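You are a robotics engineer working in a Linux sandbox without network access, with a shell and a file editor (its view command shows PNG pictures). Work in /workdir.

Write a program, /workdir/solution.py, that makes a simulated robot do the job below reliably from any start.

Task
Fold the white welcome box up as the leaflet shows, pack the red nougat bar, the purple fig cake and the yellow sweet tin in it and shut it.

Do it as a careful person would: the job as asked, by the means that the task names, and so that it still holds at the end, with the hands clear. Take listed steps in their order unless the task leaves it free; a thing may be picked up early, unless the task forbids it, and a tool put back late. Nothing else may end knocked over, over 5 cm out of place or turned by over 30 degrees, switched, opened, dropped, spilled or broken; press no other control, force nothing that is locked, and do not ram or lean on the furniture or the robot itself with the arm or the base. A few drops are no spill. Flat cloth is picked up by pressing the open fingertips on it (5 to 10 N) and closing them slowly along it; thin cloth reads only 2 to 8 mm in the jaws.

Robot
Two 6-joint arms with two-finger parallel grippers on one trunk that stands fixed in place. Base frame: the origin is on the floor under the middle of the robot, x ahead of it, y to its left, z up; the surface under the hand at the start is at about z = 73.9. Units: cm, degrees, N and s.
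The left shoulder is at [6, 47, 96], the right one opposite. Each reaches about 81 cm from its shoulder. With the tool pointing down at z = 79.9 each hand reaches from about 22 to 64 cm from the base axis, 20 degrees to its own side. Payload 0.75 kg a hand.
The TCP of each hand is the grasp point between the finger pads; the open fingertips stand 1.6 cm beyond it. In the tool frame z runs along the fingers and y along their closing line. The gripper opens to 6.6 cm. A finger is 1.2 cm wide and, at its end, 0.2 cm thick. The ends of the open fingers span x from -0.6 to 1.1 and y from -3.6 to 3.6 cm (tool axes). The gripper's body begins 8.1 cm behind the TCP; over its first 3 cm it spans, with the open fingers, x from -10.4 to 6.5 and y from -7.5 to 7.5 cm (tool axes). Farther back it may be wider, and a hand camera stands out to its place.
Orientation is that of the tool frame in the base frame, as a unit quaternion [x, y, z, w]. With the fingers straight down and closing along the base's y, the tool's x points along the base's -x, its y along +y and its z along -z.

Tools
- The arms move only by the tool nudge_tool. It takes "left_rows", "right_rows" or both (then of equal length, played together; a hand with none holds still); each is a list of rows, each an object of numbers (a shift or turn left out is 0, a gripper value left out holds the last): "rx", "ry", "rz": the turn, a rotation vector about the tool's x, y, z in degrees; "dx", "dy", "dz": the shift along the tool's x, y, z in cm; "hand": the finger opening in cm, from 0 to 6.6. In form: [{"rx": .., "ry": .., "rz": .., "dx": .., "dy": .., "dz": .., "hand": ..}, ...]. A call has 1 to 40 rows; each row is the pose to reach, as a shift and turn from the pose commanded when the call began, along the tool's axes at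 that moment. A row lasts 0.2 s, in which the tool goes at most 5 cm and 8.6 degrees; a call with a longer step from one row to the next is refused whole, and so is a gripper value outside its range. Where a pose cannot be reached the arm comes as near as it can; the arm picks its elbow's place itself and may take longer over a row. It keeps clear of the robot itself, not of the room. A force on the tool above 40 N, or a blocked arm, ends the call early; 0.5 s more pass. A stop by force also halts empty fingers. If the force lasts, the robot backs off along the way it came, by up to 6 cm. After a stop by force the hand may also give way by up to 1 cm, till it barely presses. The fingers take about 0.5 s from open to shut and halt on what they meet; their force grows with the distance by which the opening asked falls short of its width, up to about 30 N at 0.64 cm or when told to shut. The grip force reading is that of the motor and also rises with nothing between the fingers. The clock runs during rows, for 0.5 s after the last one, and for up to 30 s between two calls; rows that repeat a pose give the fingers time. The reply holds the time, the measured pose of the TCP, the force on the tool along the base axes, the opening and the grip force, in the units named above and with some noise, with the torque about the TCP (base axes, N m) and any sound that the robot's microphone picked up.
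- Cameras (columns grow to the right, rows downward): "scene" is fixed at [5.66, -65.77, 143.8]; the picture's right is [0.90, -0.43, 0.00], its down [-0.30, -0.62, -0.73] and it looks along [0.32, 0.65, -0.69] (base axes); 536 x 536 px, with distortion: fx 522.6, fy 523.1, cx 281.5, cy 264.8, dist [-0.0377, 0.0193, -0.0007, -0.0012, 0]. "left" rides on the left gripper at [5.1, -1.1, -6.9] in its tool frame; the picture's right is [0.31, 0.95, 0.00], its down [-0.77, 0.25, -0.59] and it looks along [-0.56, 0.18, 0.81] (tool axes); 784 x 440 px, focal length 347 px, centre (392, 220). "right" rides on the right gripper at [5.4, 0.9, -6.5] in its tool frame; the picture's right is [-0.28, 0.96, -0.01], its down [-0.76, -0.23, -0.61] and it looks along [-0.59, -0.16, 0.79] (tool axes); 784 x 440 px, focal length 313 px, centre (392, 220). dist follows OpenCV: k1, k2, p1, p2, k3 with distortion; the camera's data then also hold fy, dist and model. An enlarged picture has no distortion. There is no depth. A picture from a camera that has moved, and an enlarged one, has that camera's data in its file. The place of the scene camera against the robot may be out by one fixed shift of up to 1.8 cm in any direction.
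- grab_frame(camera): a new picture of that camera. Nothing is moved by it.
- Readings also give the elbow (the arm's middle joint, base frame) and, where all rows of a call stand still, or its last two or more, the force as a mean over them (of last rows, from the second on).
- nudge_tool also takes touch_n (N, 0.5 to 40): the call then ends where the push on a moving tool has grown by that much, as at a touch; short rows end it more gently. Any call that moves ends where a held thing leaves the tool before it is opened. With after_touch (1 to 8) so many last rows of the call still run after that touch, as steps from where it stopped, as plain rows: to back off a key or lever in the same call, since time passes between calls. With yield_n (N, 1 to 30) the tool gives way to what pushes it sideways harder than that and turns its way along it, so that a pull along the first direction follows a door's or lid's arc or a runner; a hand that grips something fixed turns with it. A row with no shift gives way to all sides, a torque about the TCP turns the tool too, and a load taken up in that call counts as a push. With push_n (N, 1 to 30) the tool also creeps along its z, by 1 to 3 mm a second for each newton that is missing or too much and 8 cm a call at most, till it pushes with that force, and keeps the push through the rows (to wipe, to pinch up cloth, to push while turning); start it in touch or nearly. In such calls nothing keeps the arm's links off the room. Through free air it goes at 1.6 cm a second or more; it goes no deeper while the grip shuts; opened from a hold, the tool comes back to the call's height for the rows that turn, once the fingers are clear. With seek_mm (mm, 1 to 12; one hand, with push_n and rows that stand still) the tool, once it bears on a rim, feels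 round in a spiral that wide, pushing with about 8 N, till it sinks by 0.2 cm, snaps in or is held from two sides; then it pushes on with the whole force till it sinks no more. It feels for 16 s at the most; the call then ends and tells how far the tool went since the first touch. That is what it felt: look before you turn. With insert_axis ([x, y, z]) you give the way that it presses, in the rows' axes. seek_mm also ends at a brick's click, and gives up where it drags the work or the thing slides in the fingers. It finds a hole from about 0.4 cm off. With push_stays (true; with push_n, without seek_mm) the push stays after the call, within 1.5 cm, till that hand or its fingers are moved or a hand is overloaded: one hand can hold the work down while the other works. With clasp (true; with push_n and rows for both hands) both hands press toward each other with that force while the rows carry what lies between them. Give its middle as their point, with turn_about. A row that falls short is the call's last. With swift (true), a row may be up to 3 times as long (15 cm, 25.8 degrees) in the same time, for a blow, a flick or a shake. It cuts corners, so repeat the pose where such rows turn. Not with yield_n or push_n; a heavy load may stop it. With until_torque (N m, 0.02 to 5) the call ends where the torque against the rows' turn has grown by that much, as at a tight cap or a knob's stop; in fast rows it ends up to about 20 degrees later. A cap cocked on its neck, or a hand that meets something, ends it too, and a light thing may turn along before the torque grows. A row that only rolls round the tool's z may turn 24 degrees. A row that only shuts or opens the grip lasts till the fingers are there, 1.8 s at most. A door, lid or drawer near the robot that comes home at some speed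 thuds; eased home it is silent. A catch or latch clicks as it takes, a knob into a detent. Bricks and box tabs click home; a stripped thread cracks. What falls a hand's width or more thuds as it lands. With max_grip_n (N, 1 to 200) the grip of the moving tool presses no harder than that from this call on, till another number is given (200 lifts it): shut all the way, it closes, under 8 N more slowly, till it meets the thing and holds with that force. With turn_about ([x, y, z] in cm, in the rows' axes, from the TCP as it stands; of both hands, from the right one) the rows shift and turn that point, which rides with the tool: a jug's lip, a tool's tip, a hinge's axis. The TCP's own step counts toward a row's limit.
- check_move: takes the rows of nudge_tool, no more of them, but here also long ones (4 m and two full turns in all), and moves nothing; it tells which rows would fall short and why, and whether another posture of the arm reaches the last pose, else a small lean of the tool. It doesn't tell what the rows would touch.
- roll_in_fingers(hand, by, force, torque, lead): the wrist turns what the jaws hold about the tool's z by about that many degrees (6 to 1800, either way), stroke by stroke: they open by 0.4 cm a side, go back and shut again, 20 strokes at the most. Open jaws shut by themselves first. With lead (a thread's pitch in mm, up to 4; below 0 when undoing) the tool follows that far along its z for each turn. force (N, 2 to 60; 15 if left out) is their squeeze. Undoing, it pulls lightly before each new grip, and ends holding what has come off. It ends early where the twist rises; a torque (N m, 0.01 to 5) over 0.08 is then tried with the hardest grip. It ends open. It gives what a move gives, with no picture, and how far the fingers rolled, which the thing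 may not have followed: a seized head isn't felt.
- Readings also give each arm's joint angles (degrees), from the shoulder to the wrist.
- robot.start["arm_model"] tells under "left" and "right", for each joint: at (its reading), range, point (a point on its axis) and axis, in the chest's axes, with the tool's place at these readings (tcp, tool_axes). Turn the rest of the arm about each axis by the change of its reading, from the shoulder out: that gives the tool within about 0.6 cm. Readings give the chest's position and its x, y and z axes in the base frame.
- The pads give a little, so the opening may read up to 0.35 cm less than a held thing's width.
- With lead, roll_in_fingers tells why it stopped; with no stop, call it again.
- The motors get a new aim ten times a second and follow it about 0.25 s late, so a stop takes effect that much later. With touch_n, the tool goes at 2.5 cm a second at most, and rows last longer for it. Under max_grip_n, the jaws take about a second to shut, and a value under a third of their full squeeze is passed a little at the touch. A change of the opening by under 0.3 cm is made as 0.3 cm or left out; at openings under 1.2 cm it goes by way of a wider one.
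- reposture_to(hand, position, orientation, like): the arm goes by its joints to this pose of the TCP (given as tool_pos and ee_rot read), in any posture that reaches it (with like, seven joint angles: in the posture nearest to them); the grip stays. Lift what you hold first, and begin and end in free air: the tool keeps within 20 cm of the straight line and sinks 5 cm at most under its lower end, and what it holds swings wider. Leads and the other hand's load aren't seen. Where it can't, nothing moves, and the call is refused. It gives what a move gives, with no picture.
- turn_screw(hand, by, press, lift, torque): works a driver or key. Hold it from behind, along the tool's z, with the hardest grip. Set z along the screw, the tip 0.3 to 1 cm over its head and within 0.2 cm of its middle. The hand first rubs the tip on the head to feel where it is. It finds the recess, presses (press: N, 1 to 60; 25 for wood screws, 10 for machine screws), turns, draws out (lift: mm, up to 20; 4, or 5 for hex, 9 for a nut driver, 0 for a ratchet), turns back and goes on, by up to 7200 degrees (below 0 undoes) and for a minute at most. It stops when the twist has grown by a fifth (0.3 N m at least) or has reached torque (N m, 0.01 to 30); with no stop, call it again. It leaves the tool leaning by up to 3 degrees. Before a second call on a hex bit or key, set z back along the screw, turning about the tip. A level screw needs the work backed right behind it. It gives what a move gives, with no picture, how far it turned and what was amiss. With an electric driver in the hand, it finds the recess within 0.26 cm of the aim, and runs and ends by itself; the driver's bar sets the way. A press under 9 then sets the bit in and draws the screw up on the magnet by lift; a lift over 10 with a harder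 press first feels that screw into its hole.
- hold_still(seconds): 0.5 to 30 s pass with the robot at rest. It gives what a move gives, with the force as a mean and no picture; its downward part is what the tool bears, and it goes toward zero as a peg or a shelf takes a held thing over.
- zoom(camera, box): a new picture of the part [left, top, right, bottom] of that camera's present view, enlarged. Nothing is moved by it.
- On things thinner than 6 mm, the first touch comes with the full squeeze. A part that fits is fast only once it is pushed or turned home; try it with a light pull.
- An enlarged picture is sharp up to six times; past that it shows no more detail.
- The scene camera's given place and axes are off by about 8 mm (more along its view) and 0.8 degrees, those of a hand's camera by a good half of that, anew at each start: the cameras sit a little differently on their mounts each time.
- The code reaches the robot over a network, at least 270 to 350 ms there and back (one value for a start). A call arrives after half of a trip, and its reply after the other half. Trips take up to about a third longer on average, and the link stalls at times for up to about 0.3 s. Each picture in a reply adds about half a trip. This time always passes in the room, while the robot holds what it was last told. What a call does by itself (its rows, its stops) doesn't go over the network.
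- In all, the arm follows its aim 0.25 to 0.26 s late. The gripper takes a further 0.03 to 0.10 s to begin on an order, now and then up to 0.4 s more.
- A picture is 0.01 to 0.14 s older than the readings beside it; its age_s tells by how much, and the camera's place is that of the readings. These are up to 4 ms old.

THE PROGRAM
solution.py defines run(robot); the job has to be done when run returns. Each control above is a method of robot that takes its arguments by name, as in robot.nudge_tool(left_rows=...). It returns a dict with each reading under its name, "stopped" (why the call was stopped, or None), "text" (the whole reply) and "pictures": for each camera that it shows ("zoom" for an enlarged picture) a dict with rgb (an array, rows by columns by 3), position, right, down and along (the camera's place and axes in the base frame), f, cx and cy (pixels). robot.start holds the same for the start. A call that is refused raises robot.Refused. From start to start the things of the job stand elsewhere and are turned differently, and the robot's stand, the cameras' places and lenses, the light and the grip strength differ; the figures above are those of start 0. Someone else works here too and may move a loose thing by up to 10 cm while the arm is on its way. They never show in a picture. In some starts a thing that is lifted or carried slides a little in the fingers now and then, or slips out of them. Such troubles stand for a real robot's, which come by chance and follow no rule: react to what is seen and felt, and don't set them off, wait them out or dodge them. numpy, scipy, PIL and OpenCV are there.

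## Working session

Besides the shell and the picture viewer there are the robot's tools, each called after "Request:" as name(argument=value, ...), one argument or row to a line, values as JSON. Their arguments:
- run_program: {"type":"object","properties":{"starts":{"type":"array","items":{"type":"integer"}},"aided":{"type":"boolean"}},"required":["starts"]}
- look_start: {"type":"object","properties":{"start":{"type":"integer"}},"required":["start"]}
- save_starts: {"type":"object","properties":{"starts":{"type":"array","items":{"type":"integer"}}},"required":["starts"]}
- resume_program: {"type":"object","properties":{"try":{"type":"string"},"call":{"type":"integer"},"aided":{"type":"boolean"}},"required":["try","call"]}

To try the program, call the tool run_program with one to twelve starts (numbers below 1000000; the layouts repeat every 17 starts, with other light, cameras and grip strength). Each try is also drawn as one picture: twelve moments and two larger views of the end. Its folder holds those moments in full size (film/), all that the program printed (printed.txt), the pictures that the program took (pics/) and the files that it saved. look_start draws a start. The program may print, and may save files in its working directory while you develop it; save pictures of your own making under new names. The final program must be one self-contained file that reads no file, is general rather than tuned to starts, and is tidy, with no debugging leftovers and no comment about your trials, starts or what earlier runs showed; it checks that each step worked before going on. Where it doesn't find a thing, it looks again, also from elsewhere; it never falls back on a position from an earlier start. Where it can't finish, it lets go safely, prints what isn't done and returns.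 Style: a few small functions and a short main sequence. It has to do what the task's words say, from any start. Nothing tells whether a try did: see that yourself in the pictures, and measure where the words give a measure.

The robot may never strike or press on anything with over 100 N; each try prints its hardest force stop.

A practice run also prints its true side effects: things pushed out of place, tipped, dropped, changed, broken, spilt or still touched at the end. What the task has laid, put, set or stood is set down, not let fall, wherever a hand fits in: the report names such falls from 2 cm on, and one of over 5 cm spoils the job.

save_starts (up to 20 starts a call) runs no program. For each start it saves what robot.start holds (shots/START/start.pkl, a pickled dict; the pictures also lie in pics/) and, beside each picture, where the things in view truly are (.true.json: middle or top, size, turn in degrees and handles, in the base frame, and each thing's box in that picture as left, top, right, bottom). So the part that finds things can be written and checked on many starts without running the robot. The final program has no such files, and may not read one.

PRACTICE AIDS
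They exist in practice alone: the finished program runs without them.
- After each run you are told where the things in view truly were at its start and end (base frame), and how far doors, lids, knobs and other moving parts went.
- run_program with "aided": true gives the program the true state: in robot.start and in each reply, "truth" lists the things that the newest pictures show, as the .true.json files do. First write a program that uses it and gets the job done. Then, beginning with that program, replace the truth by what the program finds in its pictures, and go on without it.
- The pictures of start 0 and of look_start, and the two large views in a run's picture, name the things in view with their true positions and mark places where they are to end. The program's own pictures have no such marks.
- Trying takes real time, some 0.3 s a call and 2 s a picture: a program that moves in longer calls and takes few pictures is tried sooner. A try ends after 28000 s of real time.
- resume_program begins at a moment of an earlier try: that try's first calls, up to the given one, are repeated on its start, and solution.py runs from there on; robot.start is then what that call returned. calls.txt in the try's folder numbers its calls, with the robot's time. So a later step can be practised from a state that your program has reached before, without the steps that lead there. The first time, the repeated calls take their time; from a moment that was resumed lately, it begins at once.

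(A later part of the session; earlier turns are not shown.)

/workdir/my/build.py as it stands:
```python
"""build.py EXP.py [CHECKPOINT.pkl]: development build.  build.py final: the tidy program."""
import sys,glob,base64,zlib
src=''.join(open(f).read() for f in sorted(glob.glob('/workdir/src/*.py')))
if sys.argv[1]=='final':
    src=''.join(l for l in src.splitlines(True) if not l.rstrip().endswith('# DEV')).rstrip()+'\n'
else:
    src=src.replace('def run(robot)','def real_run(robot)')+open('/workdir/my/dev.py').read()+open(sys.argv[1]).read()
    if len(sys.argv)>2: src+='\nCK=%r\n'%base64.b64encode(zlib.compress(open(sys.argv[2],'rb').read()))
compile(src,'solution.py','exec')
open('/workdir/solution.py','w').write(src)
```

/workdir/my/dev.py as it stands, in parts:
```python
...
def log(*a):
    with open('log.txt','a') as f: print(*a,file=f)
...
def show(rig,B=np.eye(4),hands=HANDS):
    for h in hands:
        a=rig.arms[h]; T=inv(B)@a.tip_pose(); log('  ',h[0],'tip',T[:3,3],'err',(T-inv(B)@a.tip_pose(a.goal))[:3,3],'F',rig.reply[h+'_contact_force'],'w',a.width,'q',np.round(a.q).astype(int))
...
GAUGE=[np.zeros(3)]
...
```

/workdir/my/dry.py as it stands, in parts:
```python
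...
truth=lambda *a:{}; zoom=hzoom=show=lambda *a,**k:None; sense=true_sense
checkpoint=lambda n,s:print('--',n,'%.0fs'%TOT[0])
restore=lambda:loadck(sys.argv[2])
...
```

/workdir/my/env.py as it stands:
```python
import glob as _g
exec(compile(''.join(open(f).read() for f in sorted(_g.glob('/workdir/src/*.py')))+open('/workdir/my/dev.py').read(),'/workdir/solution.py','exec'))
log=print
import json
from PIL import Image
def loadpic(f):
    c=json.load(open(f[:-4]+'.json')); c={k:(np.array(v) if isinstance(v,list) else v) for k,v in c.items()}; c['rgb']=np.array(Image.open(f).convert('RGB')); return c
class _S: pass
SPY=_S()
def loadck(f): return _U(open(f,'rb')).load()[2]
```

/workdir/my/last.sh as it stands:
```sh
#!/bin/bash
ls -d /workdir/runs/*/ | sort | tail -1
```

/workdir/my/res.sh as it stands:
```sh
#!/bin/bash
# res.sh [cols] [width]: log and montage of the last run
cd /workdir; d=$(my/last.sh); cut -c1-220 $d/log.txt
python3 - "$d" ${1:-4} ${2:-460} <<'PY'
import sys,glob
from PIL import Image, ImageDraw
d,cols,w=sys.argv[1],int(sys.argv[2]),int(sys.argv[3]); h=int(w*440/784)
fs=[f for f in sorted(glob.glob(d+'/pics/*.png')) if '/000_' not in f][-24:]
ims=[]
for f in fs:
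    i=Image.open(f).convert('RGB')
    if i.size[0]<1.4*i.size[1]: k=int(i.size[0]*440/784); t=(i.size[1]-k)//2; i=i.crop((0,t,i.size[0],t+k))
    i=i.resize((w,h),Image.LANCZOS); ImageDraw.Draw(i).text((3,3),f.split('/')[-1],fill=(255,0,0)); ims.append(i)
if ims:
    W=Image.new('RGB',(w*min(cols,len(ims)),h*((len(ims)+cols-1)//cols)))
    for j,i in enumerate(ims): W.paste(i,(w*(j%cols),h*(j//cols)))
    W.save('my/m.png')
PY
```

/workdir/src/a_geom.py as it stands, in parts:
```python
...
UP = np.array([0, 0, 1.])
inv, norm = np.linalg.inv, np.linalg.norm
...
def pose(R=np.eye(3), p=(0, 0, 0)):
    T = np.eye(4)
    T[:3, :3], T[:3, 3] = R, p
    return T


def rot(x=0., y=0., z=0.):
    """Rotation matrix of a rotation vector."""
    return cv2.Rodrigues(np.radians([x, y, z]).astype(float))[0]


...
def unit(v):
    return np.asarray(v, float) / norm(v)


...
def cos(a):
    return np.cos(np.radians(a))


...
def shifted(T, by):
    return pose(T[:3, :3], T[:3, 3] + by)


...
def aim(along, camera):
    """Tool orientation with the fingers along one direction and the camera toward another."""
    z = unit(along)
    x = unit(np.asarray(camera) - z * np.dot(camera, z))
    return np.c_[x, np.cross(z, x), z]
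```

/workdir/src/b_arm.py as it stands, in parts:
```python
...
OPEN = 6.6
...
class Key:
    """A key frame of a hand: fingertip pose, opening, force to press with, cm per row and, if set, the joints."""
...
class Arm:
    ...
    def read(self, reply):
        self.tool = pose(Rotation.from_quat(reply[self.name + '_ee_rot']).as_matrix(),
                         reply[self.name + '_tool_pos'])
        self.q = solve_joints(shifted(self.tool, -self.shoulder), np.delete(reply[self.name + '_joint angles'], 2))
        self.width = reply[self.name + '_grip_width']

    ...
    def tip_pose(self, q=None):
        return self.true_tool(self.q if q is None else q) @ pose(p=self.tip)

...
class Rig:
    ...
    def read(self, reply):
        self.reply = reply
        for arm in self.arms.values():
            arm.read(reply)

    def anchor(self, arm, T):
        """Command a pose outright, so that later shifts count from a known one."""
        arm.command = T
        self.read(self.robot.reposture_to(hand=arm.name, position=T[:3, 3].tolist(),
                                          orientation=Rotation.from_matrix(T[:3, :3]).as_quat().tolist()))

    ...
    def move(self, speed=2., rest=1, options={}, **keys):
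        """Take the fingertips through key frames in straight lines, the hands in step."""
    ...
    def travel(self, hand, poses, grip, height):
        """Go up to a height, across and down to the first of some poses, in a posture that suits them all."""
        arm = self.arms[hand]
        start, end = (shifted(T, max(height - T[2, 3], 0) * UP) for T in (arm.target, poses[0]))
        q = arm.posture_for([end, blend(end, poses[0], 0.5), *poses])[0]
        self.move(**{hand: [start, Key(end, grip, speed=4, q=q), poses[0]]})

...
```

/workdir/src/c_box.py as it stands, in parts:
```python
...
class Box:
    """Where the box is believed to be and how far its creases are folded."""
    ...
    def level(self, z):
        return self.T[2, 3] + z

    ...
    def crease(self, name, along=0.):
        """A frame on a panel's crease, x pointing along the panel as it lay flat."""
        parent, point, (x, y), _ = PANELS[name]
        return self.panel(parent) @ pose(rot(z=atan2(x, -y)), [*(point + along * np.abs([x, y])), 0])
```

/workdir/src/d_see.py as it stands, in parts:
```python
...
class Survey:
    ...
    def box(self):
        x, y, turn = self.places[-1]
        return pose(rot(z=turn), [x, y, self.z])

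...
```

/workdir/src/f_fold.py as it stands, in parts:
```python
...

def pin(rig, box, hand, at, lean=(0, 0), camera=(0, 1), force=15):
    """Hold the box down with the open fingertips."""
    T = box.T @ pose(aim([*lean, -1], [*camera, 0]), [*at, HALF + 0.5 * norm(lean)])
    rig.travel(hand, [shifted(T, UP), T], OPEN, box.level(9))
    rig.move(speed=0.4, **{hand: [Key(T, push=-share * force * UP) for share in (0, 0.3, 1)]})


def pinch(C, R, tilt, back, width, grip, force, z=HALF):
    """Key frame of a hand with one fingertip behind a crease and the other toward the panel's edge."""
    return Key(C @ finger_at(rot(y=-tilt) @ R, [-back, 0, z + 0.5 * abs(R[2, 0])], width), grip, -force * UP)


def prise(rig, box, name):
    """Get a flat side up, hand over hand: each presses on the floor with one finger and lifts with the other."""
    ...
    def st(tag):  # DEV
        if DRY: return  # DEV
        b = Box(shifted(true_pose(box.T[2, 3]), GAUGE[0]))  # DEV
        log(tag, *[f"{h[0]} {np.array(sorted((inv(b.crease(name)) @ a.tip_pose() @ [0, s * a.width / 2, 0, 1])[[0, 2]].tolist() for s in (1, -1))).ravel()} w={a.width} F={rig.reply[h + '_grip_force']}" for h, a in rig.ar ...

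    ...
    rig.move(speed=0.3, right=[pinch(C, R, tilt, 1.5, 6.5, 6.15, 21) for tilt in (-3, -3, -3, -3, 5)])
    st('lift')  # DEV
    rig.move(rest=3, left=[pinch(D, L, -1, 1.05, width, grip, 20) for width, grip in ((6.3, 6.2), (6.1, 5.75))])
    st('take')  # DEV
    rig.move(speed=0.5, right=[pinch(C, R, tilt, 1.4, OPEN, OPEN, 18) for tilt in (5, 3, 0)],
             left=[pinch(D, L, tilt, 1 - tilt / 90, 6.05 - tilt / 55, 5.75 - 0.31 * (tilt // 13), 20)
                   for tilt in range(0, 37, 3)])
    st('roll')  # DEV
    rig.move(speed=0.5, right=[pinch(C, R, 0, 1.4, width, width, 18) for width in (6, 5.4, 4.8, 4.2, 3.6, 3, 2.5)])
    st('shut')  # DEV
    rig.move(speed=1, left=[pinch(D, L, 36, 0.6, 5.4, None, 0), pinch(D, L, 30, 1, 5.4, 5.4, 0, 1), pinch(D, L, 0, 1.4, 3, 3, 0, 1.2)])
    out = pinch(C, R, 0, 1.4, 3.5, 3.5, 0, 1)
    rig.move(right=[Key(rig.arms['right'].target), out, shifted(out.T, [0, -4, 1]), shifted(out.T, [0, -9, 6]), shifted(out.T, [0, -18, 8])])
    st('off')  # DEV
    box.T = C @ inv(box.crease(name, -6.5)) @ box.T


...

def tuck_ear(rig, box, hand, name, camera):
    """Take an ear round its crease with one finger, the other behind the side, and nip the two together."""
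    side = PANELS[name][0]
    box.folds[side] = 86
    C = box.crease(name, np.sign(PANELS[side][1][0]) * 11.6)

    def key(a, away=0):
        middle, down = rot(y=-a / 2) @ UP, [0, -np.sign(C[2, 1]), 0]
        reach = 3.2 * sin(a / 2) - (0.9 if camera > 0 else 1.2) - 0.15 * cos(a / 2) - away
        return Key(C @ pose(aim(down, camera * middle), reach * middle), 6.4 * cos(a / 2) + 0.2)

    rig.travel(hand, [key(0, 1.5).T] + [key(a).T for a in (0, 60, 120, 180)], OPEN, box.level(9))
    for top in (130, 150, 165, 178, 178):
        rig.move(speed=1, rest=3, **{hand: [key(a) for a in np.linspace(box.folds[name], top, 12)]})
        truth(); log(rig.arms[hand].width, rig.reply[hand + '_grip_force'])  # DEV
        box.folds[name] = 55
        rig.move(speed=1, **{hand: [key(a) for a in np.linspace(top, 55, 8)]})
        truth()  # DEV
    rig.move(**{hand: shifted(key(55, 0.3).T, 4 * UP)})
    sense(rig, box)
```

Request:
resume_program(
  try="008_start11",
  call=63,
  aided=true,
)

```text
start 11: the program ran to its end; ended at 274 s after 50 calls; force stops 0; side effects: none; picture: runs/030_start11/film.png
truly, at the start (base frame, cm): white welcome box middle [31.9, -5.5, 73.8], turned -180.0 degrees; red nougat bar middle [23.4, 24.8, 74.6], turned -79.0 degrees; white welcome box inside top [31.9, -5.7, 74.0], turned -180.0 degrees; purple fig cake middle [32.1, 43.4, 74.7], turned -91.0 degrees; yellow sweet tin middle [33.0, 29.5, 74.7], turned 93.0 degrees; white welcome box left side middle [42.6, -5.5, 73.8], turned to -0.0 degrees (shut 90.0, open 0.0); white welcome box front wall middle [31.9, 5.7, 73.8], turned to -0.0 degrees (shut 90.0, open 0.0); white welcome box left front ear middle [42.6, 5.7, 73.8], turned to -0.0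 degrees (shut 90.0, open 0.0); white welcome box wall top middle [31.9, 8.6, 73.8], turned to -0.0 degrees (shut 90.0, open 0.0); white welcome box back wall middle [31.9, -16.8, 73.8], turned to -0.0 degrees (shut 90.0, open 0.0); white welcome box right side middle [21.2, -5.5, 73.8], turned to -0.0 degrees (shut 90.0, open 0.0); white welcome box left back ear middle [42.6, -16.7, 73.8], turned to 0.0 degrees (shut 90.0, open 0.0); white welcome box inner wall middle [31.9, 11.4, 73.8], turned to -0.0 degrees (shut 90.0, open 0.0); white welcome box right front ear middle [21.2, 5.7, 73.8], turned to -0.0 degrees (shut 90.0, open 0.0); tennis ball middle [55.2, 31.5, 77.4], turned 118.0 degrees; white welcome box right back ear middle [21.2, -16.7, 73.8], turned to 0.0 degrees (shut 90.0, open 0.0)
truly, at the end (base frame, cm): white welcome box middle [34.6, -6.5, 73.9], turned -180.0 degrees; red nougat bar middle [23.4, 24.8, 74.6], turned -79.0 degrees; white welcome box inside top [34.6, -6.7, 74.0], turned -180.0 degrees; purple fig cake middle [32.1, 43.4, 74.7], turned -91.0 degrees; yellow sweet tin middle [33.0, 29.5, 74.7], turned 93.0 degrees; white welcome box right side middle [23.9, -6.5, 73.9], turned to 0.0 degrees (shut 90.0, open 0.0); white welcome box right front ear middle [23.9, 4.7, 73.9], turned to 0.6 degrees (shut 90.0, open 0.0); white welcome box front wall middle [34.6, 4.7, 73.9], turned to 0.1 degrees (shut 90.0, open 0.0); white welcome box right back ear middle [23.9, -17.7, 73.9], turned to 0.9 degrees (shut 90.0, open 0.0); white welcome box right lid wing middle [25.0, -28.8, 73.9], turned to 0.1 degrees (shut 90.0, open 0.0); white welcome box back wall middle [34.6, -17.7, 73.8], turned to -0.0 degrees (shut 90.0, open 0.0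); white welcome box wall top middle [34.6, 7.6, 73.9], turned to -0.0 degrees (shut 90.0, open 0.0); white welcome box left side middle [43.8, -6.5, 76.2], turned to 66.5 degrees (shut 90.0, open 0.0); white welcome box lid middle [34.6, -28.4, 73.8], turned to 0.0 degrees (shut 90.0, open 0.0); white welcome box lid flap middle [34.7, -38.7, 73.9], turned to 0.0 degrees (shut 90.0, open 0.0); white welcome box inner wall middle [34.6, 10.5, 73.9], turned to -0.0 degrees (shut 90.0, open 0.0)
truly, parts that move: white welcome box left side turns from 90 (shut) to 0 (open) degrees: -0 at the start, -0 to 134.3 on the way, 66.5 at the end; white welcome box front wall turns from 90 (shut) to 0 (open) degrees: -0 at the start, -0 to 0.7 on the way, 0.1 at the end; white welcome box left front ear turns from 90 (shut) to 0 (open) degrees: -0 at the start, -0.7 to -0 on the way, -0.7 at the end; white welcome box wall top turns from 90 (shut) to 0 (open) degrees: -0 at the start, -0 to -0 on the way, -0 at the end; white welcome box back wall turns from 90 (shut) to 0 (open) degrees: -0 at the start, -0.9 to -0 on the way, -0 at the end; white welcome box right side turns from 90 (shut) to 0 (open) degrees: -0 at the start, -0 to 0.5 on the way, 0 at the end; white welcome box left back ear turns from 90 (shut) to 0 (open) degrees: 0 at the start, -0.2 to 0 on the way, -0.2 at the end; white welcome box inner wall turns from 90 (shut) to 0 (open) degrees: -0 at the start, -0 to -0 on the way, -0 at the end
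```

```bash
cd /workdir && my/res.sh
```

```text
   TRUTH #68 144s [31.8, -2.5, 73.9] 1.0 0 
   TRUTH #69 144s [31.8, -2.5, 73.9] 1.0 0 
down l [-1.13  0.33  5.43  0.13] w=6.56 F=0.0 r [-1.4   0.16  5.16 -0.18] w=6.56 F=0.0 phi 0.0 [30.88 -2.62]
lift l [-1.12  0.34  5.46  0.13] w=6.58 F=0.2 r [-1.12  0.15  5.09  0.63] w=6.22 F=2.2 phi 8.5 [30.84 -2.6 ]
take l [-1.01  0.36  4.92  0.18] w=5.94 F=6.6 r [-1.13  0.14  5.07  0.64] w=6.22 F=1.9 phi 8.4 [30.84 -2.58]
roll l [-0.74  0.33  3.52  3.2 ] w=5.14 F=1.4 r [-1.12  0.14  5.44  0.11] w=6.56 F=0.1 phi 47.8 [30.72 -2.56]
shut l [-0.81  0.31  3.26  3.11] w=4.94 F=0.1 r [0.04 0.16 2.62 0.17] w=2.58 F=3.5 phi 56.3 [30.5  -2.36]
   !! 80 stopped in row 23 (right hand): the held thing left the tool; the commanded pose is now the measured one
off l [0.45 1.47 3.47 1.48] w=3.02 F=1.1 r [-0.15 10.18  3.38 10.3 ] w=3.54 F=0.0 phi 41.8 [29.5  -2.88]
   TRUTH #84 190s [31.8, -7.8, 73.8] 2.0 0 side+=134
   TRUTH #85 194s [31.7, -7.5, 73.9] 2.0 0 side+=72
   TRUTH #86 197s [32.2, -7.5, 73.9] 2.0 0 side+=134
   TRUTH #87 201s [32.1, -7.5, 73.9] 1.0 0 side+=76
   TRUTH #88 205s [32.2, -7.5, 73.9] 2.0 0 side+=134
   TRUTH #89 209s [32.0, -7.4, 73.9] 1.0 0 side+=78
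   TRUTH #90 212s [32.2, -7.5, 73.8] 2.0 0 side+=134
   TRUTH #91 216s [32.1, -7.4, 73.9] 1.0 1 side+=79
   TRUTH #92 220s [32.2, -7.5, 73.8] 2.0 0 side+=134
   TRUTH #93 223s [32.1, -7.4, 73.9] 1.0 0 side+=80
   TRUTH #96 229s [32.1, -7.4, 73.9] 1.0 0 
   TRUTH #100 241s [34.2, -6.1, 73.9] 0.0 0 side+=66
   TRUTH #101 241s [34.2, -6.1, 73.9] 0.0 0 side+=66
down l [-2.11  0.44  4.43  0.36] w=6.54 F=0.1 r [-2.13  3.53  4.44  3.04] w=6.59 F=0.2 phi -0.0 [33.65 -6.1 ]
lift l [-2.11  0.44  4.43  0.36] w=6.54 F=0.0 r [-1.74  3.34  4.46  3.74] w=6.21 F=0.0 phi -0.0 [33.65 -6.1 ]
take l [-1.45  0.48  4.34  0.37] w=5.79 F=0.5 r [-1.34  3.32  4.86  3.72] w=6.21 F=0.0 phi -0.0 [34.05 -6.37]
roll l [-2.29  0.56  2.06  3.32] w=5.15 F=0.0 r [-1.4   2.8   5.19  2.72] w=6.59 F=0.2 phi 0.0 [34.08 -6.5 ]
shut l [-2.29  0.55  2.06  3.31] w=5.15 F=0.1 r [-1.44  3.6   1.09  3.54] w=2.53 F=0.0 phi 0.0 [34.08 -6.5 ]
off l [-2.93  3.51  0.07  3.41] w=3.01 F=0.1 r [-1.38 12.52  2.16 12.4 ] w=3.54 F=0.0 phi 0.0 [34.09 -6.49]
Traceback (most recent call last):
  File "solution.py", line 817, in run
    try: main(SPY)
         ~~~~^^^^^
  File "solution.py", line 859, in main
    raise_side(rig,box,-1)
    ~~~~~~~~~~^^^^^^^^^^^^
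  File "solution.py", line 746, in raise_side
    bend(rig, box, 'left', name, on_panel((sign * 9.55, 2), (-sign, -0.25), -sign),
    ~~~~^^^^^^^^^^^^^^^^^^^^^^^^^^^^^^^^^^^^^^^^^^^^^^^^^^^^^^^^^^^^^^^^^^^^^^^^^^^
  File "solution.py", line 734, in bend
    rig.move(**{hand: poses})
    ~~~~~~~~^^^^^^^^^^^^^^^^^
  File "solution.py", line 274, in move
    raise Failed(f'the {h} arm cannot reach a pose')
<run_path>.Failed: the left arm cannot reach a pose

   TRUTH #113 274s [34.6, -6.5, 73.9] 0.0 0 side+=66
```

```bash
cd /workdir && tail -9 runs/020_start11/log.txt | cut -c1-150; sed -n '/^def main/,$p' runs/021_start11/solution.py | grep -v '^CK=' | cut -c1-200 | head -14
```

```text
    self.send({h: [(self.arms[h].aim_at(q, push), grip) for q, push, grip in rows[1:] + rows[-1:] * rest]
    ~~~~~~~~~^^^^^^^^^^^^^^^^^^^^^^^^^^^^^^^^^^^^^^^^^^^^^^^^^^^^^^^^^^^^^^^^^^^^^^^^^^^^^^^^^^^^^^^^^^^^
               for h, rows in plan.items()}, options)
               ^^^^^^^^^^^^^^^^^^^^^^^^^^^^^^^^^^^^^^
  File "solution.py", line 273, in send
    raise Failed(reason)
<run_path>.Failed: stopped in row 3 (right hand): the held thing left the tool; the commanded pose is now the measured one

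   TRUTH #124 255s [30.6, -6.0, 73.8] -2.0 0 side+=55
def main(robot):
    rig,sv,D=restore(); R=rig.arms['right']
    def Rr(a): return rot(y=-a)@aim(-UP,[0,-1,0])
    sd=1 if Rr(0)[0,1]<0 else -1   # finger on the -X side
    Q=lambda a,p,g:B@finger(Rr(a),p,sd,g)
    zoom(sv.box[:3,3]+[8,0,0],12)
    def st(): log('  ',R.width,rig.reply['right_grip_force'],rig.reply['right_contact_force'],np.round(R.q)); truth()
    N=10
    B=shifted(truebox(sv),D)
    rig.move(speed=.4,right=Key(Q(-3,[7.6,-3,.3],1.2),1.2,[0,0,-N])); st()
    for a in (90,110,120,135):
        B=shifted(truebox(sv),D)
        G=lambda a,g,r=1.5:Key(B@pose(Rr(a-90),[8.15+r*cos(a),-3,r*sin(a)]),g)
        a0=truth(1).get('side+',0)
```

```bash
cd /workdir && python3 - <<'E'
s=open('src/f_fold.py').read()
i=s.index("    rig.move(speed=0.5, right=[pinch(C, R, 0, 1.4, width, width, 18)"); j=s.index("def tuck_ear")
s=s[:i]+'''    rig.move(speed=0.3, right=[pinch(C, R, 0, 1, 5, 5, 8), pinch(C, R, 0, 0.5, 3.2, 3.2, 6)])
    st('shut')  # DEV
    rig.move(speed=0.5, left=[pinch(D, L, 36, 0.6, 5.4, None, 0), pinch(D, L, 30, 1, 6, 6, 0, 1)])
    withdraw(rig, box, 'left')
    rig.move(speed=0.3, right=[pinch(C, R, 0, 0.3, 0.8, 0.8, 5), pinch(C, R, 0, 0.3, 0.8, 0.8, 0, 0.6)])
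    st('off')  # DEV
    rig.move(speed=0.5, right=pinch(C, R, 0, 0.8, 5, 5, 0, 1))
    withdraw(rig, box, 'right')


def overfold(rig, box, hand, name, along, length, facing, times):
    """Shut the fingers on a half-raised wall and tip it well past upright, so that it springs back less."""
    C, R = box.crease(name, along), aim(-UP, [0, facing, 0])
    wide = min(1.8 + length * cos(box.folds[name]), OPEN)
    rig.travel(hand, [pinch(C, R, tilt, 0.9, wide, wide, 0, 0.5).T for tilt in (0, 20, 45)], wide, box.level(8))

    def held(a):
        return Key(C @ pose(rot(y=90 - a)) @ pose(R, 0.9 * UP), 0)

    for _ in range(times):
        rig.move(speed=0.4, **{hand: [pinch(C, R, 0, 0.4, 1.3, 1.3, 0, 0.4), pinch(C, R, 0, 0.6, 1.3, 1.3, 0, 0.9), held(90), held(90), held(90)]})
        truth()  # DEV
        rig.move(**{hand: [held(a) for a in (105, 120, 136)]})
        truth()  # DEV
        rig.move(**{hand: [held(a) for a in (120, 105, 88)]})
        rig.move(speed=0.4, **{hand: pinch(C, R, -2, 0.7, 4, 4, 0, 0.9)})
        truth()  # DEV
    withdraw(rig, box, hand)


def raise_side(rig, box, sign):
    name = 'side+' if sign > 0 else 'side-'
    prise(rig, box, name)
    sense(rig, box, {name: 42})
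    overfold(rig, box, 'right', name, -3, 5.15, -sign, 5)
    sense(rig, box, {name: 78})


'''+s[j:]
s=s.replace('''def pinch(C''','''def withdraw(rig, box, hand):
    """Take a hand up and back to where its camera overlooks the box."""
    side = 1 if hand == 'left' else -1
    rig.travel(hand, [pose(aim(-UP, [0, side, 0]), [33, box.T[1, 3] + 20 * side, box.level(17)])], OPEN, box.level(8))


def drag(rig, box, hand, at, goal):
    """Slide the box over the table under two fingertips."""
    arm = rig.arms[hand]
    pin(rig, box, hand, at, force=6)
    start, end = arm.target, goal @ inv(box.T) @ arm.target
    rig.move(speed=1, **{hand: Key(end, push=2.5 * unit((end - start)[:3, 3]) - 6 * UP)})
    rig.move(**{hand: [Key(arm.tip_pose()), shifted(arm.tip_pose(), UP)]})
    box.T = goal


def pinch(C''')
s=s.replace("camera=(0, 1), force=15):","force=15):").replace("aim([*lean, -1], [*camera, 0])","aim([*lean, -1], [0, 1 if hand == 'left' else -1, 0])")
open('src/f_fold.py','w').write(s)
E
cat > my/e6.py <<'E'
def main(robot):
    rig,sv=restore(); box=Box(sv.box); GAUGE[0]=np.array([-.54,0,0])
    for a in rig.arms.values(): a.tip=a.tip+[0,0,.15]
    def go(x,y):
        drag(rig,box,'right',(0,-4),pose(p=[x,y,box.T[2,3]])); withdraw(rig,box,'right'); sense(rig,box)
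    sense(rig,box)
    raise_side(rig,box,1)
    go(37.5,-5)
    raise_side(rig,box,-1)
    go(33.8,-3)
    checkpoint('sides',(rig,sv,box))
E
python3 my/dry.py my/e6.py runs/008_start11/ck_cal.pkl 2>&1 | awk '!s[$0]++' ; python3 my/build.py my/e6.py runs/008_start11/ck_cal.pkl
```

```text
raise_side>prise>travel r 20 leaf=3.0 
raise_side>prise r 11 leaf=2.6 
raise_side>prise l 7 hands=2.6 
raise_side>prise r 8 hands=2.1 
raise_side>prise l 5 hands=2.1 
raise_side>prise rl 19 hands=2.2 
raise_side>overfold>travel r 12 fing=0.5floor 
raise_side>overfold r 10 table=1.4 body=1.4floor 
raise_side>overfold r 10 table=2.5 body=2.5floor 
raise_side>overfold>withdraw>travel r 12 fing=-0.1side+ 
go>drag r 8 body=2.6side+ 
go>drag r 3 body=2.6side+ 
raise_side>prise>travel r 32 plat=2.3 
raise_side>prise r 11 plat=2.3 
raise_side>prise rl 14 hands=2.2 
raise_side>overfold>travel r 11 fing=0.5floor 
raise_side>overfold r 10 table=1.4 body=1.4floor right room=7 [ 45.  63.  57.  30.  93. -52.] 
raise_side>overfold>withdraw>travel r 11 fing=-0.1side- 
-- sides 231s
time [231.00000000000006]
```

Request:
resume_program(
  try="008_start11",
  call=63,
  aided=true,
)

```text
start 11: the program ran to its end; ended at 370 s after 99 calls; force stops 0; side effects: none; picture: runs/031_start11/film.png
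truly, at the start (base frame, cm): white welcome box middle [31.9, -5.5, 73.8], turned -180.0 degrees; red nougat bar middle [23.4, 24.8, 74.6], turned -79.0 degrees; white welcome box inside top [31.9, -5.7, 74.0], turned -180.0 degrees; purple fig cake middle [32.1, 43.4, 74.7], turned -91.0 degrees; yellow sweet tin middle [33.0, 29.5, 74.7], turned 93.0 degrees; white welcome box left side middle [42.6, -5.5, 73.8], turned to -0.0 degrees (shut 90.0, open 0.0); white welcome box front wall middle [31.9, 5.7, 73.8], turned to -0.0 degrees (shut 90.0, open 0.0); white welcome box left front ear middle [42.6, 5.7, 73.8], turned to -0.0 degrees (shut 90.0, open 0.0); white welcome box wall top middle [31.9, 8.6, 73.8], turned to -0.0 degrees (shut 90.0, open 0.0); white welcome box back wall middle [31.9, -16.8, 73.8], turned to -0.0 degrees (shut 90.0, open 0.0); white welcome box right side middle [21.2, -5.5, 73.8], turned to -0.0 degrees (shut 90.0, open 0.0); white welcome box left back ear middle [42.6, -16.7, 73.8], turned to 0.0 degrees (shut 90.0, open 0.0); white welcome box inner wall middle [31.9, 11.4, 73.8], turned to -0.0 degrees (shut 90.0, open 0.0); white welcome box right front ear middle [21.2, 5.7, 73.8], turned to -0.0 degrees (shut 90.0, open 0.0); tennis ball middle [55.2, 31.5, 77.4], turned 118.0 degrees; white welcome box right back ear middle [21.2, -16.7, 73.8], turned to 0.0 degrees (shut 90.0, open 0.0)
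truly, at the end (base frame, cm): white welcome box middle [36.4, -5.0, 73.9], turned 179.0 degrees; red nougat bar middle [23.4, 24.8, 74.6], turned -79.0 degrees; white welcome box inside top [36.4, -5.2, 74.0], turned 179.0 degrees; purple fig cake middle [32.1, 43.4, 74.7], turned -91.0 degrees; yellow sweet tin middle [33.0, 29.5, 74.7], turned 93.0 degrees; white welcome box inner wall middle [36.8, 12.0, 73.9], turned to -0.0 degrees (shut 90.0, open 0.0); white welcome box wall top middle [36.7, 9.1, 73.9], turned to -0.0 degrees (shut 90.0, open 0.0); white welcome box front wall middle [36.7, 6.2, 73.9], turned to 0.0 degrees (shut 90.0, open 0.0); white welcome box right front ear middle [26.0, 6.5, 73.9], turned to 0.5 degrees (shut 90.0, open 0.0); white welcome box left front ear middle [45.4, 6.0, 76.3], turned to -0.6 degrees (shut 90.0, open 0.0); white welcome box lid middle [35.9, -26.9, 73.8], turned to 0.0 degrees (shut 90.0, open 0.0); white welcome box back wall middle [36.1, -16.2, 73.8], turned to -0.0 degrees (shut 90.0, open 0.0); white welcome box right lid wing middle [26.2, -27.0, 73.9], turned to 0.5 degrees (shut 90.0, open 0.0); white welcome box right back ear middle [25.4, -15.9, 73.9], turned to 0.9 degrees (shut 90.0, open 0.0); white welcome box left back ear middle [44.9, -16.4, 76.3], turned to -1.0 degrees (shut 90.0, open 0.0); white welcome box left lid wing middle [45.5, -27.5, 73.9], turned to 0.1 degrees (shut 90.0, open 0.0)
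truly, parts that move: white welcome box left side turns from 90 (shut) to 0 (open) degrees: -0 at the start, -0 to 134.8 on the way, 77.5 at the end; white welcome box front wall turns from 90 (shut) to 0 (open) degrees: -0 at the start, -0 to 0.6 on the way, 0 at the end; white welcome box left front ear turns from 90 (shut) to 0 (open) degrees: -0 at the start, -0.6 to -0 on the way, -0.6 at the end; white welcome box wall top turns from 90 (shut) to 0 (open) degrees: -0 at the start, -0 to -0 on the way, -0 at the end; white welcome box back wall turns from 90 (shut) to 0 (open) degrees: -0 at the start, -0.7 to 0.5 on the way, -0 at the end; white welcome box right side turns from 90 (shut) to 0 (open) degrees: -0 at the start, -0 to 0.8 on the way, 0.8 at the end; white welcome box left back ear turns from 90 (shut) to 0 (open) degrees: 0 at the start, -1.1 to 0.1 on the way, -1 at the end; white welcome box inner wall turns from 90 (shut) to 0 (open) degrees: -0 at the start, -0 to -0 on the way, -0 at the end
```

```bash
cd /workdir && my/res.sh
```

```text
   TRUTH #64 0s [31.9, -5.5, 73.8] 0.0 0 
down l [-1.19  0.35  5.38  0.16] w=6.58 F=0.0 r [-1.45  0.14  5.1  -0.18] w=6.56 F=0.1 phi 0.0 [31.1  -5.64]
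lift l [-1.17  0.36  5.41  0.16] w=6.59 F=0.1 r [-1.16  0.18  5.08  0.68] w=6.26 F=4.0 phi 9.1 [31.04 -5.64]
take l [-1.13  0.35  4.89  0.17] w=6.02 F=8.7 r [-1.16  0.2   5.08  0.7 ] w=6.26 F=3.2 phi 9.3 [31.04 -5.6 ]
roll l [-0.79  0.34  3.49  3.29] w=5.2 F=1.3 r [-1.19  0.17  5.34  0.13] w=6.53 F=0.2 phi 49.7 [30.88 -5.54]
shut l [-0.82  0.36  3.43  3.31] w=5.17 F=0.1 r [-0.39  0.2   2.97  0.18] w=3.36 F=4.7 phi 50.4 [30.94 -5.56]
   !! 78 stopped in row 5 (right hand): the held thing left the tool; the commanded pose is now the measured one
off l [-9.6  17.08 -3.03 17.13] w=6.58 F=0.0 r [-0.08  0.48  0.74  0.47] w=0.82 F=2.4 phi 77.0 [30.84 -5.46]
   TRUTH #85 181s [30.0, -5.3, 73.9] -1.0 0 
   TRUTH #87 188s [30.0, -5.1, 73.9] -1.0 0 side+=83
   TRUTH #88 191s [30.1, -5.0, 73.8] -1.0 0 side+=129
   TRUTH #90 196s [29.6, -5.1, 73.9] -1.0 0 side+=66
   TRUTH #91 199s [30.1, -5.1, 73.9] -1.0 0 side+=90
   TRUTH #92 202s [30.0, -4.9, 74.0] -1.0 1 side+=134
   TRUTH #94 206s [29.8, -5.1, 73.9] -1.0 0 side+=72
   TRUTH #95 209s [30.2, -5.0, 73.9] -1.0 1 side+=90
   TRUTH #96 212s [30.0, -4.9, 74.0] -1.0 0 side+=135
   TRUTH #98 217s [30.0, -5.0, 73.9] -1.0 0 side+=75
   TRUTH #99 219s [30.1, -5.1, 73.9] -2.0 0 side+=89
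   TRUTH #100 222s [29.9, -4.9, 74.0] -1.0 1 side+=135
   TRUTH #102 227s [30.0, -5.1, 73.9] -1.0 0 side+=77
   TRUTH #103 230s [30.1, -5.1, 74.0] -1.0 1 side+=89
   TRUTH #104 233s [29.9, -5.0, 74.0] -1.0 1 side+=134 backE+=-1
   TRUTH #106 237s [30.0, -4.9, 73.9] -1.0 0 side+=78 backE+=-1
   TRUTH #108 240s [30.0, -4.9, 73.9] -1.0 0 backE+=-1
   TRUTH #114 254s [36.3, -4.8, 73.9] -1.0 0 backE+=-1
down l [-0.3   0.38  6.28  0.21] w=6.58 F=0.0 r [-0.37  2.09  6.16  1.5 ] w=6.56 F=0.0 phi 0.8 [35.98 -5.24]
lift l [-0.3   0.37  6.28  0.2 ] w=6.58 F=0.0 r [-0.16  2.24  6.    2.49] w=6.16 F=0.0 phi 0.8 [35.98 -5.24]
take l [-0.24  0.39  5.49  0.22] w=5.74 F=0.5 r [-0.23  2.23  5.93  2.48] w=6.16 F=0.1 phi 0.8 [35.92 -5.2 ]
roll l [-0.61  0.41  3.62  3.26] w=5.1 F=0.0 r [-0.31  1.69  6.24  1.42] w=6.56 F=0.0 phi 0.8 [35.9 -5.2]
shut l [-0.59  0.4   3.63  3.26] w=5.1 F=0.1 r [0.44 2.22 3.61 2.06] w=3.17 F=0.0 phi 0.8 [35.92 -5.22]
off l [-8.18 16.14 -1.59 16.16] w=6.59 F=0.1 r [0.03 3.81 0.9  3.75] w=0.88 F=0.0 phi 0.8 [35.84 -4.98]
   TRUTH #133 299s [36.4, -5.0, 73.9] -1.0 0 backE+=-1
   TRUTH #135 306s [36.4, -5.0, 73.9] -1.0 0 side+=78 backE+=-1
   TRUTH #136 309s [36.4, -5.0, 73.9] -1.0 0 side+=78 backE+=-1
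   TRUTH #138 313s [36.4, -5.0, 73.9] -1.0 0 side+=78 backE+=-1
   TRUTH #139 316s [36.4, -5.0, 73.9] -1.0 0 side+=78 backE+=-1
   TRUTH #140 319s [36.4, -5.0, 73.9] -1.0 0 side+=78 backE+=-1
   TRUTH #142 324s [36.4, -5.0, 73.9] -1.0 0 side+=78 backE+=-1
   TRUTH #143 326s [36.4, -5.0, 73.9] -1.0 0 side+=78 backE+=-1
   TRUTH #144 329s [36.4, -5.0, 73.9] -1.0 0 side+=78 backE+=-1
   TRUTH #146 334s [36.4, -5.0, 73.9] -1.0 0 side+=78 backE+=-1
   TRUTH #147 336s [36.4, -5.0, 73.9] -1.0 0 side+=78 backE+=-1
   TRUTH #148 339s [36.4, -5.0, 73.9] -1.0 0 side+=78 backE+=-1
   TRUTH #150 344s [36.4, -5.0, 73.9] -1.0 0 side+=78 backE+=-1
   TRUTH #151 347s [36.4, -5.0, 73.9] -1.0 0 side+=78 backE+=-1
   TRUTH #152 350s [36.4, -5.0, 73.9] -1.0 0 side+=78 backE+=-1
   TRUTH #154 354s [36.4, -5.0, 73.9] -1.0 0 side+=78 backE+=-1
   TRUTH #156 358s [36.4, -5.0, 73.9] -1.0 0 backE+=-1
   TRUTH #162 369s [36.4, -5.0, 73.9] -1.0 0 backE+=-1
CHECKPOINT sides call 162 time 369.3
   TRUTH #162 369s [36.4, -5.0, 73.9] -1.0 0 backE+=-1
```

```bash
cd /workdir && python3 - <<'E'
import numpy as np
np.set_printoptions(precision=1,suppress=True,linewidth=200)
a=np.loadtxt('runs/031_start11/servo.txt'); r=a[a[:,0]==0]
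for i in range(38,60): print(i,r[i,1:7],r[i,7:13]-r[i,1:7])
E
python3 -c "
import pickle;s=pickle.load(open('/workdir/shots/11/start.pkl','rb'));print(s['arm_model']['right']['range']);print(s['text'][:1500])"
```

```text
38 [ 51.7  42.1  80.3  -1.3  52.7 -38.3] [ 17.4   0.5  21.9 -73.6 -10.6  77.7]
39 [ 69.3  42.5 102.3 -75.6  42.4  40.1] [-18.4   2.5 -23.4  76.4  12.2 -80.1]
40 [ 50.9  44.7  78.    0.9  54.9 -40.1] [-0.9  1.9 -2.4 -0.3  1.7 -0.9]
41 [ 49.8  46.2  75.2   0.7  56.2 -41.1] [ -9.8 -42.9  37.9  -1.7   4.8  -9.7]
42 [ 39.9   1.8 113.4  -1.3  60.6 -50.7] [ 19.5  34.5 -17.2   0.  -15.2  20.6]
43 [ 59.4  35.9  96.1  -1.3  44.8 -29.9] [-0.   1.5 -0.1  0.  -0.8 -0.1]
44 [ 59.4  37.5  96.3  -1.3  43.6 -29.9] [ -8.4   6.6 -14.    0.2   7.1  -9.2]
45 [ 50.2  44.1  81.6  -1.5  50.6 -39.4] [ 0.7 -1.1  0.4  0.5  1.7  0.1]
46 [ 51.   40.9  81.8  -1.1  52.  -39.1] [-10.7 -37.3  30.9  -0.    9.1 -11. ]
47 [ 40.3   2.1 113.   -1.3  61.  -50.3] [10.5  7.4 -0.5 -2.5 -5.9 85.2]
48 [ 51.1   9.1 112.1  -4.2  54.3  35.7] [ 9.7  7.  -0.9 -2.7 -5.8 85.4]
49 [ 61.   15.8 110.7  -7.1  48.  121.5] [  4.   11.8   0.8  -2.1 -12.   40.3]
50 [ 65.3  28.6 111.5 -10.   34.5 162.8] [-0.3 -0.9 -0.   0.8  1.5 -1.1]
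51 [ 63.3  30.9 109.4  -9.7  34.  160.8] [ 1.9 -3.3  2.4  1.2  1.8  0.8]
52 [ 63.7  32.  111.2  -5.   35.2 157.4] [ 1.5 -4.4  0.7 -3.6  0.6  4.2]
53 [ 63.7  32.  111.2  -5.   35.2 157.4] [ 1.5 -4.4  0.7 -3.6  0.6  4.2]
54 [ 63.7  32.  111.2  -5.   35.2 157.4] [-2.  -3.5 -2.9  7.4  5.8 -8.2]
55 [ 59.8  33.1 106.9   5.7  41.1 145.4] [ 1.9 -4.5  1.3 -3.2 -0.1  3.8]
56 [ 59.8  33.1 106.9   5.7  41.1 145.4] [  4.3  -4.5   3.6 -10.   -3.6  11.5]
57 [ 62.4  31.7 110.   -0.9  36.8 152.7] [ 0.9 -3.2 -1.  -3.7  0.9  3.5]
58 [ 61.3  31.7 107.8  -0.9  37.4 151.6] [ 2.  -3.2  1.2 -3.7  0.3  4.6]
59 [ 61.3  31.7 107.8  -0.9  37.4 151.6] [ 2.  -3.2  1.2 -3.7  0.3  4.6]
[[-175.0, 175.0], [-104.0, 70.0], [0.0, 0.0], [2.0, 178.0], [-175.0, 175.0], [-105.0, 126.0], [-175.0, 175.0]]
time: 0.0
left_tool_pos: [37.55, 34.01, 101.69]
left_ee_rot: [0.002, 1.0, 0.004, -0.005]
left_contact_force: [-0.9, -0.9, 0.0]
left_torque: [-0.01, 0.05, -0.01]
left_grip_width: 6.59
left_grip_force: 0.1
left_joint angles: [22.5, -2.4, 0.0, 101.1, -0.2, 82.0, 22.3]
left_elbow: [10.41, 45.22, 126.19]
right_tool_pos: [35.07, -2.66, 97.38]
right_ee_rot: [-0.003, 1.0, -0.007, -0.005]
right_contact_force: [0.7, 0.3, 0.4]
right_torque: [-0.01, -0.04, -0.01]
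right_grip_width: 6.59
right_grip_force: 0.1
right_joint angles: [56.7, 38.8, 0.0, 47.9, 0.1, 94.3, 56.3]
right_elbow: [18.91, -27.41, 115.6]
chest position: [0.01, 0.02, 96.0]
chest axes: [[1.0, 0.0, 0.0], [0.0, 1.0, 0.0], [0.0, 0.0, 1.0]]
```

```bash
cd /workdir && cat > my/e2.py <<'E'
def main(robot):
    rig,sv=restore(); R=rig.arms['right']; L=rig.arms['left']
    def probe(h,d,n=30):
        a=rig.arms[h]; v=a.command[:3,:3].T@np.array(d,float)
        r=robot.check_move(**{h+'_rows':[dict(dx=float(v[0]*i),dy=float(v[1]*i),dz=float(v[2]*i)) for i in range(1,n+1)]})
        log(h,'from tip',a.tip_pose()[:3,3],'cmd',a.command[:3,3],d,r['text'][:330].replace('\n',' | '))
    rig.travel('right',[pose(aim(-UP,[0,-1,0]),[30,-10,75])],OPEN,85); probe('right',[-.25,0,0])
    rig.move(right=pose(aim(-UP,[0,-1,0]),[23,-10,75]),speed=1); log(rig.reply['text'][:500],rig.reply['stopped'],list(rig.reply)); show(rig)
    rig.move(right=pose(aim(-UP,[0,-1,0]),[30,-10,75]),speed=1); show(rig); rig.anchor(R,R.command)
    rig.travel('right',[pose(aim(-UP,[-1,0,0]),[29,-10,75])],OPEN,78); probe('right',[-.25,0,0])
    rig.travel('right',[pose(aim(-UP,[0,-1,0]),[22,-10,83])],OPEN,83); probe('right',[0,0,-.25])
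    rig.travel('right',[pose(aim(-UP,[-1,0,0]),[33,-10,78])],OPEN,83); rig.travel('left',[pose(aim(-UP,[-1,0,0]),[33,10,78])],OPEN,90); probe('left',[0,-.25,0])
E
python3 my/build.py my/e2.py runs/008_start11/ck_cal.pkl
```

```text
(no output)
```

Request:
resume_program(
  try="008_start11",
  call=63,
  aided=true,
)

```text
start 11: the program ran to its end; ended at 163 s after 16 calls; force stops 0; side effects: none; picture: runs/032_start11/film.png
truly, at the start (base frame, cm): white welcome box middle [31.9, -5.5, 73.8], turned -180.0 degrees; red nougat bar middle [23.4, 24.8, 74.6], turned -79.0 degrees; white welcome box inside top [31.9, -5.7, 74.0], turned -180.0 degrees; purple fig cake middle [32.1, 43.4, 74.7], turned -91.0 degrees; yellow sweet tin middle [33.0, 29.5, 74.7], turned 93.0 degrees; white welcome box left side middle [42.6, -5.5, 73.8], turned to -0.0 degrees (shut 90.0, open 0.0); white welcome box front wall middle [31.9, 5.7, 73.8], turned to -0.0 degrees (shut 90.0, open 0.0); white welcome box left front ear middle [42.6, 5.7, 73.8], turned to -0.0 degrees (shut 90.0, open 0.0); white welcome box wall top middle [31.9, 8.6, 73.8], turned to -0.0 degrees (shut 90.0, open 0.0); white welcome box back wall middle [31.9, -16.8, 73.8], turned to -0.0 degrees (shut 90.0, open 0.0); white welcome box right side middle [21.2, -5.5, 73.8], turned to -0.0 degrees (shut 90.0, open 0.0); white welcome box left back ear middle [42.6, -16.7, 73.8], turned to 0.0 degrees (shut 90.0, open 0.0); white welcome box inner wall middle [31.9, 11.4, 73.8], turned to -0.0 degrees (shut 90.0, open 0.0); white welcome box right front ear middle [21.2, 5.7, 73.8], turned to -0.0 degrees (shut 90.0, open 0.0); tennis ball middle [55.2, 31.5, 77.4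], turned 118.0 degrees; white welcome box right back ear middle [21.2, -16.7, 73.8], turned to 0.0 degrees (shut 90.0, open 0.0)
truly, at the end (base frame, cm): white welcome box middle [31.9, -5.5, 73.8], turned -180.0 degrees; red nougat bar middle [23.4, 24.8, 74.6], turned -79.0 degrees; white welcome box inside top [31.9, -5.7, 74.0], turned -180.0 degrees; purple fig cake middle [32.1, 43.4, 74.7], turned -91.0 degrees; white welcome box wall top middle [31.9, 8.6, 73.8], turned to -0.0 degrees (shut 90.0, open 0.0); white welcome box inner wall middle [31.9, 11.4, 73.8], turned to -0.0 degrees (shut 90.0, open 0.0); white welcome box front wall middle [31.9, 5.7, 73.8], turned to -0.0 degrees (shut 90.0, open 0.0); white welcome box back wall middle [31.9, -16.8, 73.8], turned to -0.0 degrees (shut 90.0, open 0.0); white welcome box left front ear middle [42.6, 5.7, 73.8], turned to -0.0 degrees (shut 90.0, open 0.0); white welcome box left side middle [42.6, -5.5, 73.8], turned to -0.0 degrees (shut 90.0, open 0.0); white welcome box left back ear middle [42.6, -16.7, 73.8], turned to 0.0 degrees (shut 90.0, open 0.0); white welcome box right side middle [21.2, -5.5, 73.8], turned to -0.0 degrees (shut 90.0, open 0.0); white welcome box right front ear middle [21.2, 5.7, 73.8], turned to -0.0 degrees (shut 90.0, open 0.0); white welcome box right back ear middle [21.2, -16.7, 73.8], turned to 0.0 degrees (shut 90.0, open 0.0); white welcome box lid middle [31.9, -27.5, 73.8], turned to 0.0 degrees (shut 90.0, open 0.0); white welcome box left lid wing middle [41.6, -27.8, 73.8], turned to 0.0 degrees (shut 90.0, open 0.0)
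truly, parts that move: white welcome box left side turns from 90 (shut) to 0 (open) degrees: -0 at the start, -0 to -0 on the way, -0 at the end; white welcome box front wall turns from 90 (shut) to 0 (open) degrees: -0 at the start, -0 to -0 on the way, -0 at the end; white welcome box left front ear turns from 90 (shut) to 0 (open) degrees: -0 at the start, -0 to -0 on the way, -0 at the end; white welcome box wall top turns from 90 (shut) to 0 (open) degrees: -0 at the start, -0 to -0 on the way, -0 at the end; white welcome box back wall turns from 90 (shut) to 0 (open) degrees: -0 at the start, -0 to -0 on the way, -0 at the end; white welcome box right side turns from 90 (shut) to 0 (open) degrees: -0 at the start, -0 to -0 on the way, -0 at the end; white welcome box left back ear turns from 90 (shut) to 0 (open) degrees: 0 at the start, 0 to 0 on the way, 0 at the end; white welcome box inner wall turns from 90 (shut) to 0 (open) degrees: -0 at the start, -0 to -0 on the way, -0 at the end
```

```bash
cd /workdir && cat $(my/last.sh)/log.txt
```

```text
right from tip [30.09 -9.95 74.94] cmd [30.22 -8.8  76.79] [-0.25, 0, 0] right hand would fall short: row 26, 27, 28, 29, 30 (row 26: the arm would meet the robot's body; short by 0.4 cm and 0.0 degrees; no clear posture reaches the last pose from here; it does with the tool turned by [0.0, 15.0, 1.0] degrees about the base axes)
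time: 138.4
left_tool_pos: [32.66, 34.59, 96.72]
left_ee_rot: [-0.04, 0.999, -0.029, -0.009]
left_contact_force: [7.4, -3.4, 1.3]
left_torque: [0.17, 0.24, -0.04]
left_grip_width: 6.59
left_grip_force: 0.0
left_joint angles: [22.6, -9.5, 0.0, 118.9, 3.7, 70.2, 25.8]
left_elbow: [6.79, 46.68, 126.6]
right_tool_pos: [23.93, -8.89, 76.51]
right_ee_rot: [0.717, -0.697, 0.001, -0.023]
right_contact_force: [5.0, 10.8, -5.5]
right_torque: [-0.21, 0.06, 0.03]
right_grip_width: 6.59
right_grip_force: 0.1 None ['stopped', 'text', 'time', 'left_tool_pos', 'left_ee_rot', 'left_contact_force', 'left_torque', 'left_grip_width', 'left_grip_force', 'left_joint angles', 'left_elbow', 'right_tool_pos', 'right_ee_rot', 'right_contact_force', 'right_torque', 'right_grip_width', 'right_grip_force', 'right_joint angles', 'right_elbow', 'right hand out of reach, approached as far as the arm can', "right joints allow a turn about the tool's z of", 'chest position', 'chest axes', 'truth', 'pictures']
   l tip [31.86 34.93 94.94] err [-0.14 -0.07 -0.06] F [7.4, -3.4, 1.3] w 6.59 q [-23 -10 119  -4  70 -26]
   r tip [ 23.93 -10.01  74.96] err [ 0.93 -0.01 -0.04] F [5.0, 10.8, -5.5] w 6.59 q [ 65  32 105  -2  41 -25]
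   l tip [31.86 34.93 94.94] err [-0.14 -0.07 -0.06] F [7.4, -2.6, 0.9] w 6.59 q [-23 -10 119  -4  70 -26]
   r tip [ 30.87 -10.    74.99] err [ 0.87  0.   -0.01] F [-6.0, -7.5, 4.5] w 6.59 q [ 57  36  96  -1  45 -34]
right from tip [ 29.03 -10.07  75.03] cmd [29.57 -9.23 76.78] [-0.25, 0, 0] right hand would fall short: row 27, 28, 29, 30 (row 27: the arm would meet the robot's body; short by 0.6 cm and 0.0 degrees; no clear posture reaches the last pose from here; it does with the tool turned by [-11.0, 10.0, 0.0] degrees about the base axes)
right from tip [22.07 -9.95 82.95] cmd [22.17 -8.57 85.73] [0, 0, -0.25] right hand would fall short: row 12, 13, 14, 15, 16, 17, 18, 19, 20, 21, 22, 23, 24, 25, 26, 27, 28, 29, 30 (row 12: the arm would meet the robot's body; short by 0.5 cm and 0.0 degrees; no clear posture reaches the last pose from here; it does with the tool turned by [-1.0, 30.0, 2.0] degrees about the base axes)
left from tip [33.09 10.01 77.94] cmd [33.96  9.91 79.94] [0, -0.25, 0] every row is in reach
   TRUTH #79 163s [31.9, -5.5, 73.8] 0.0 0 
```

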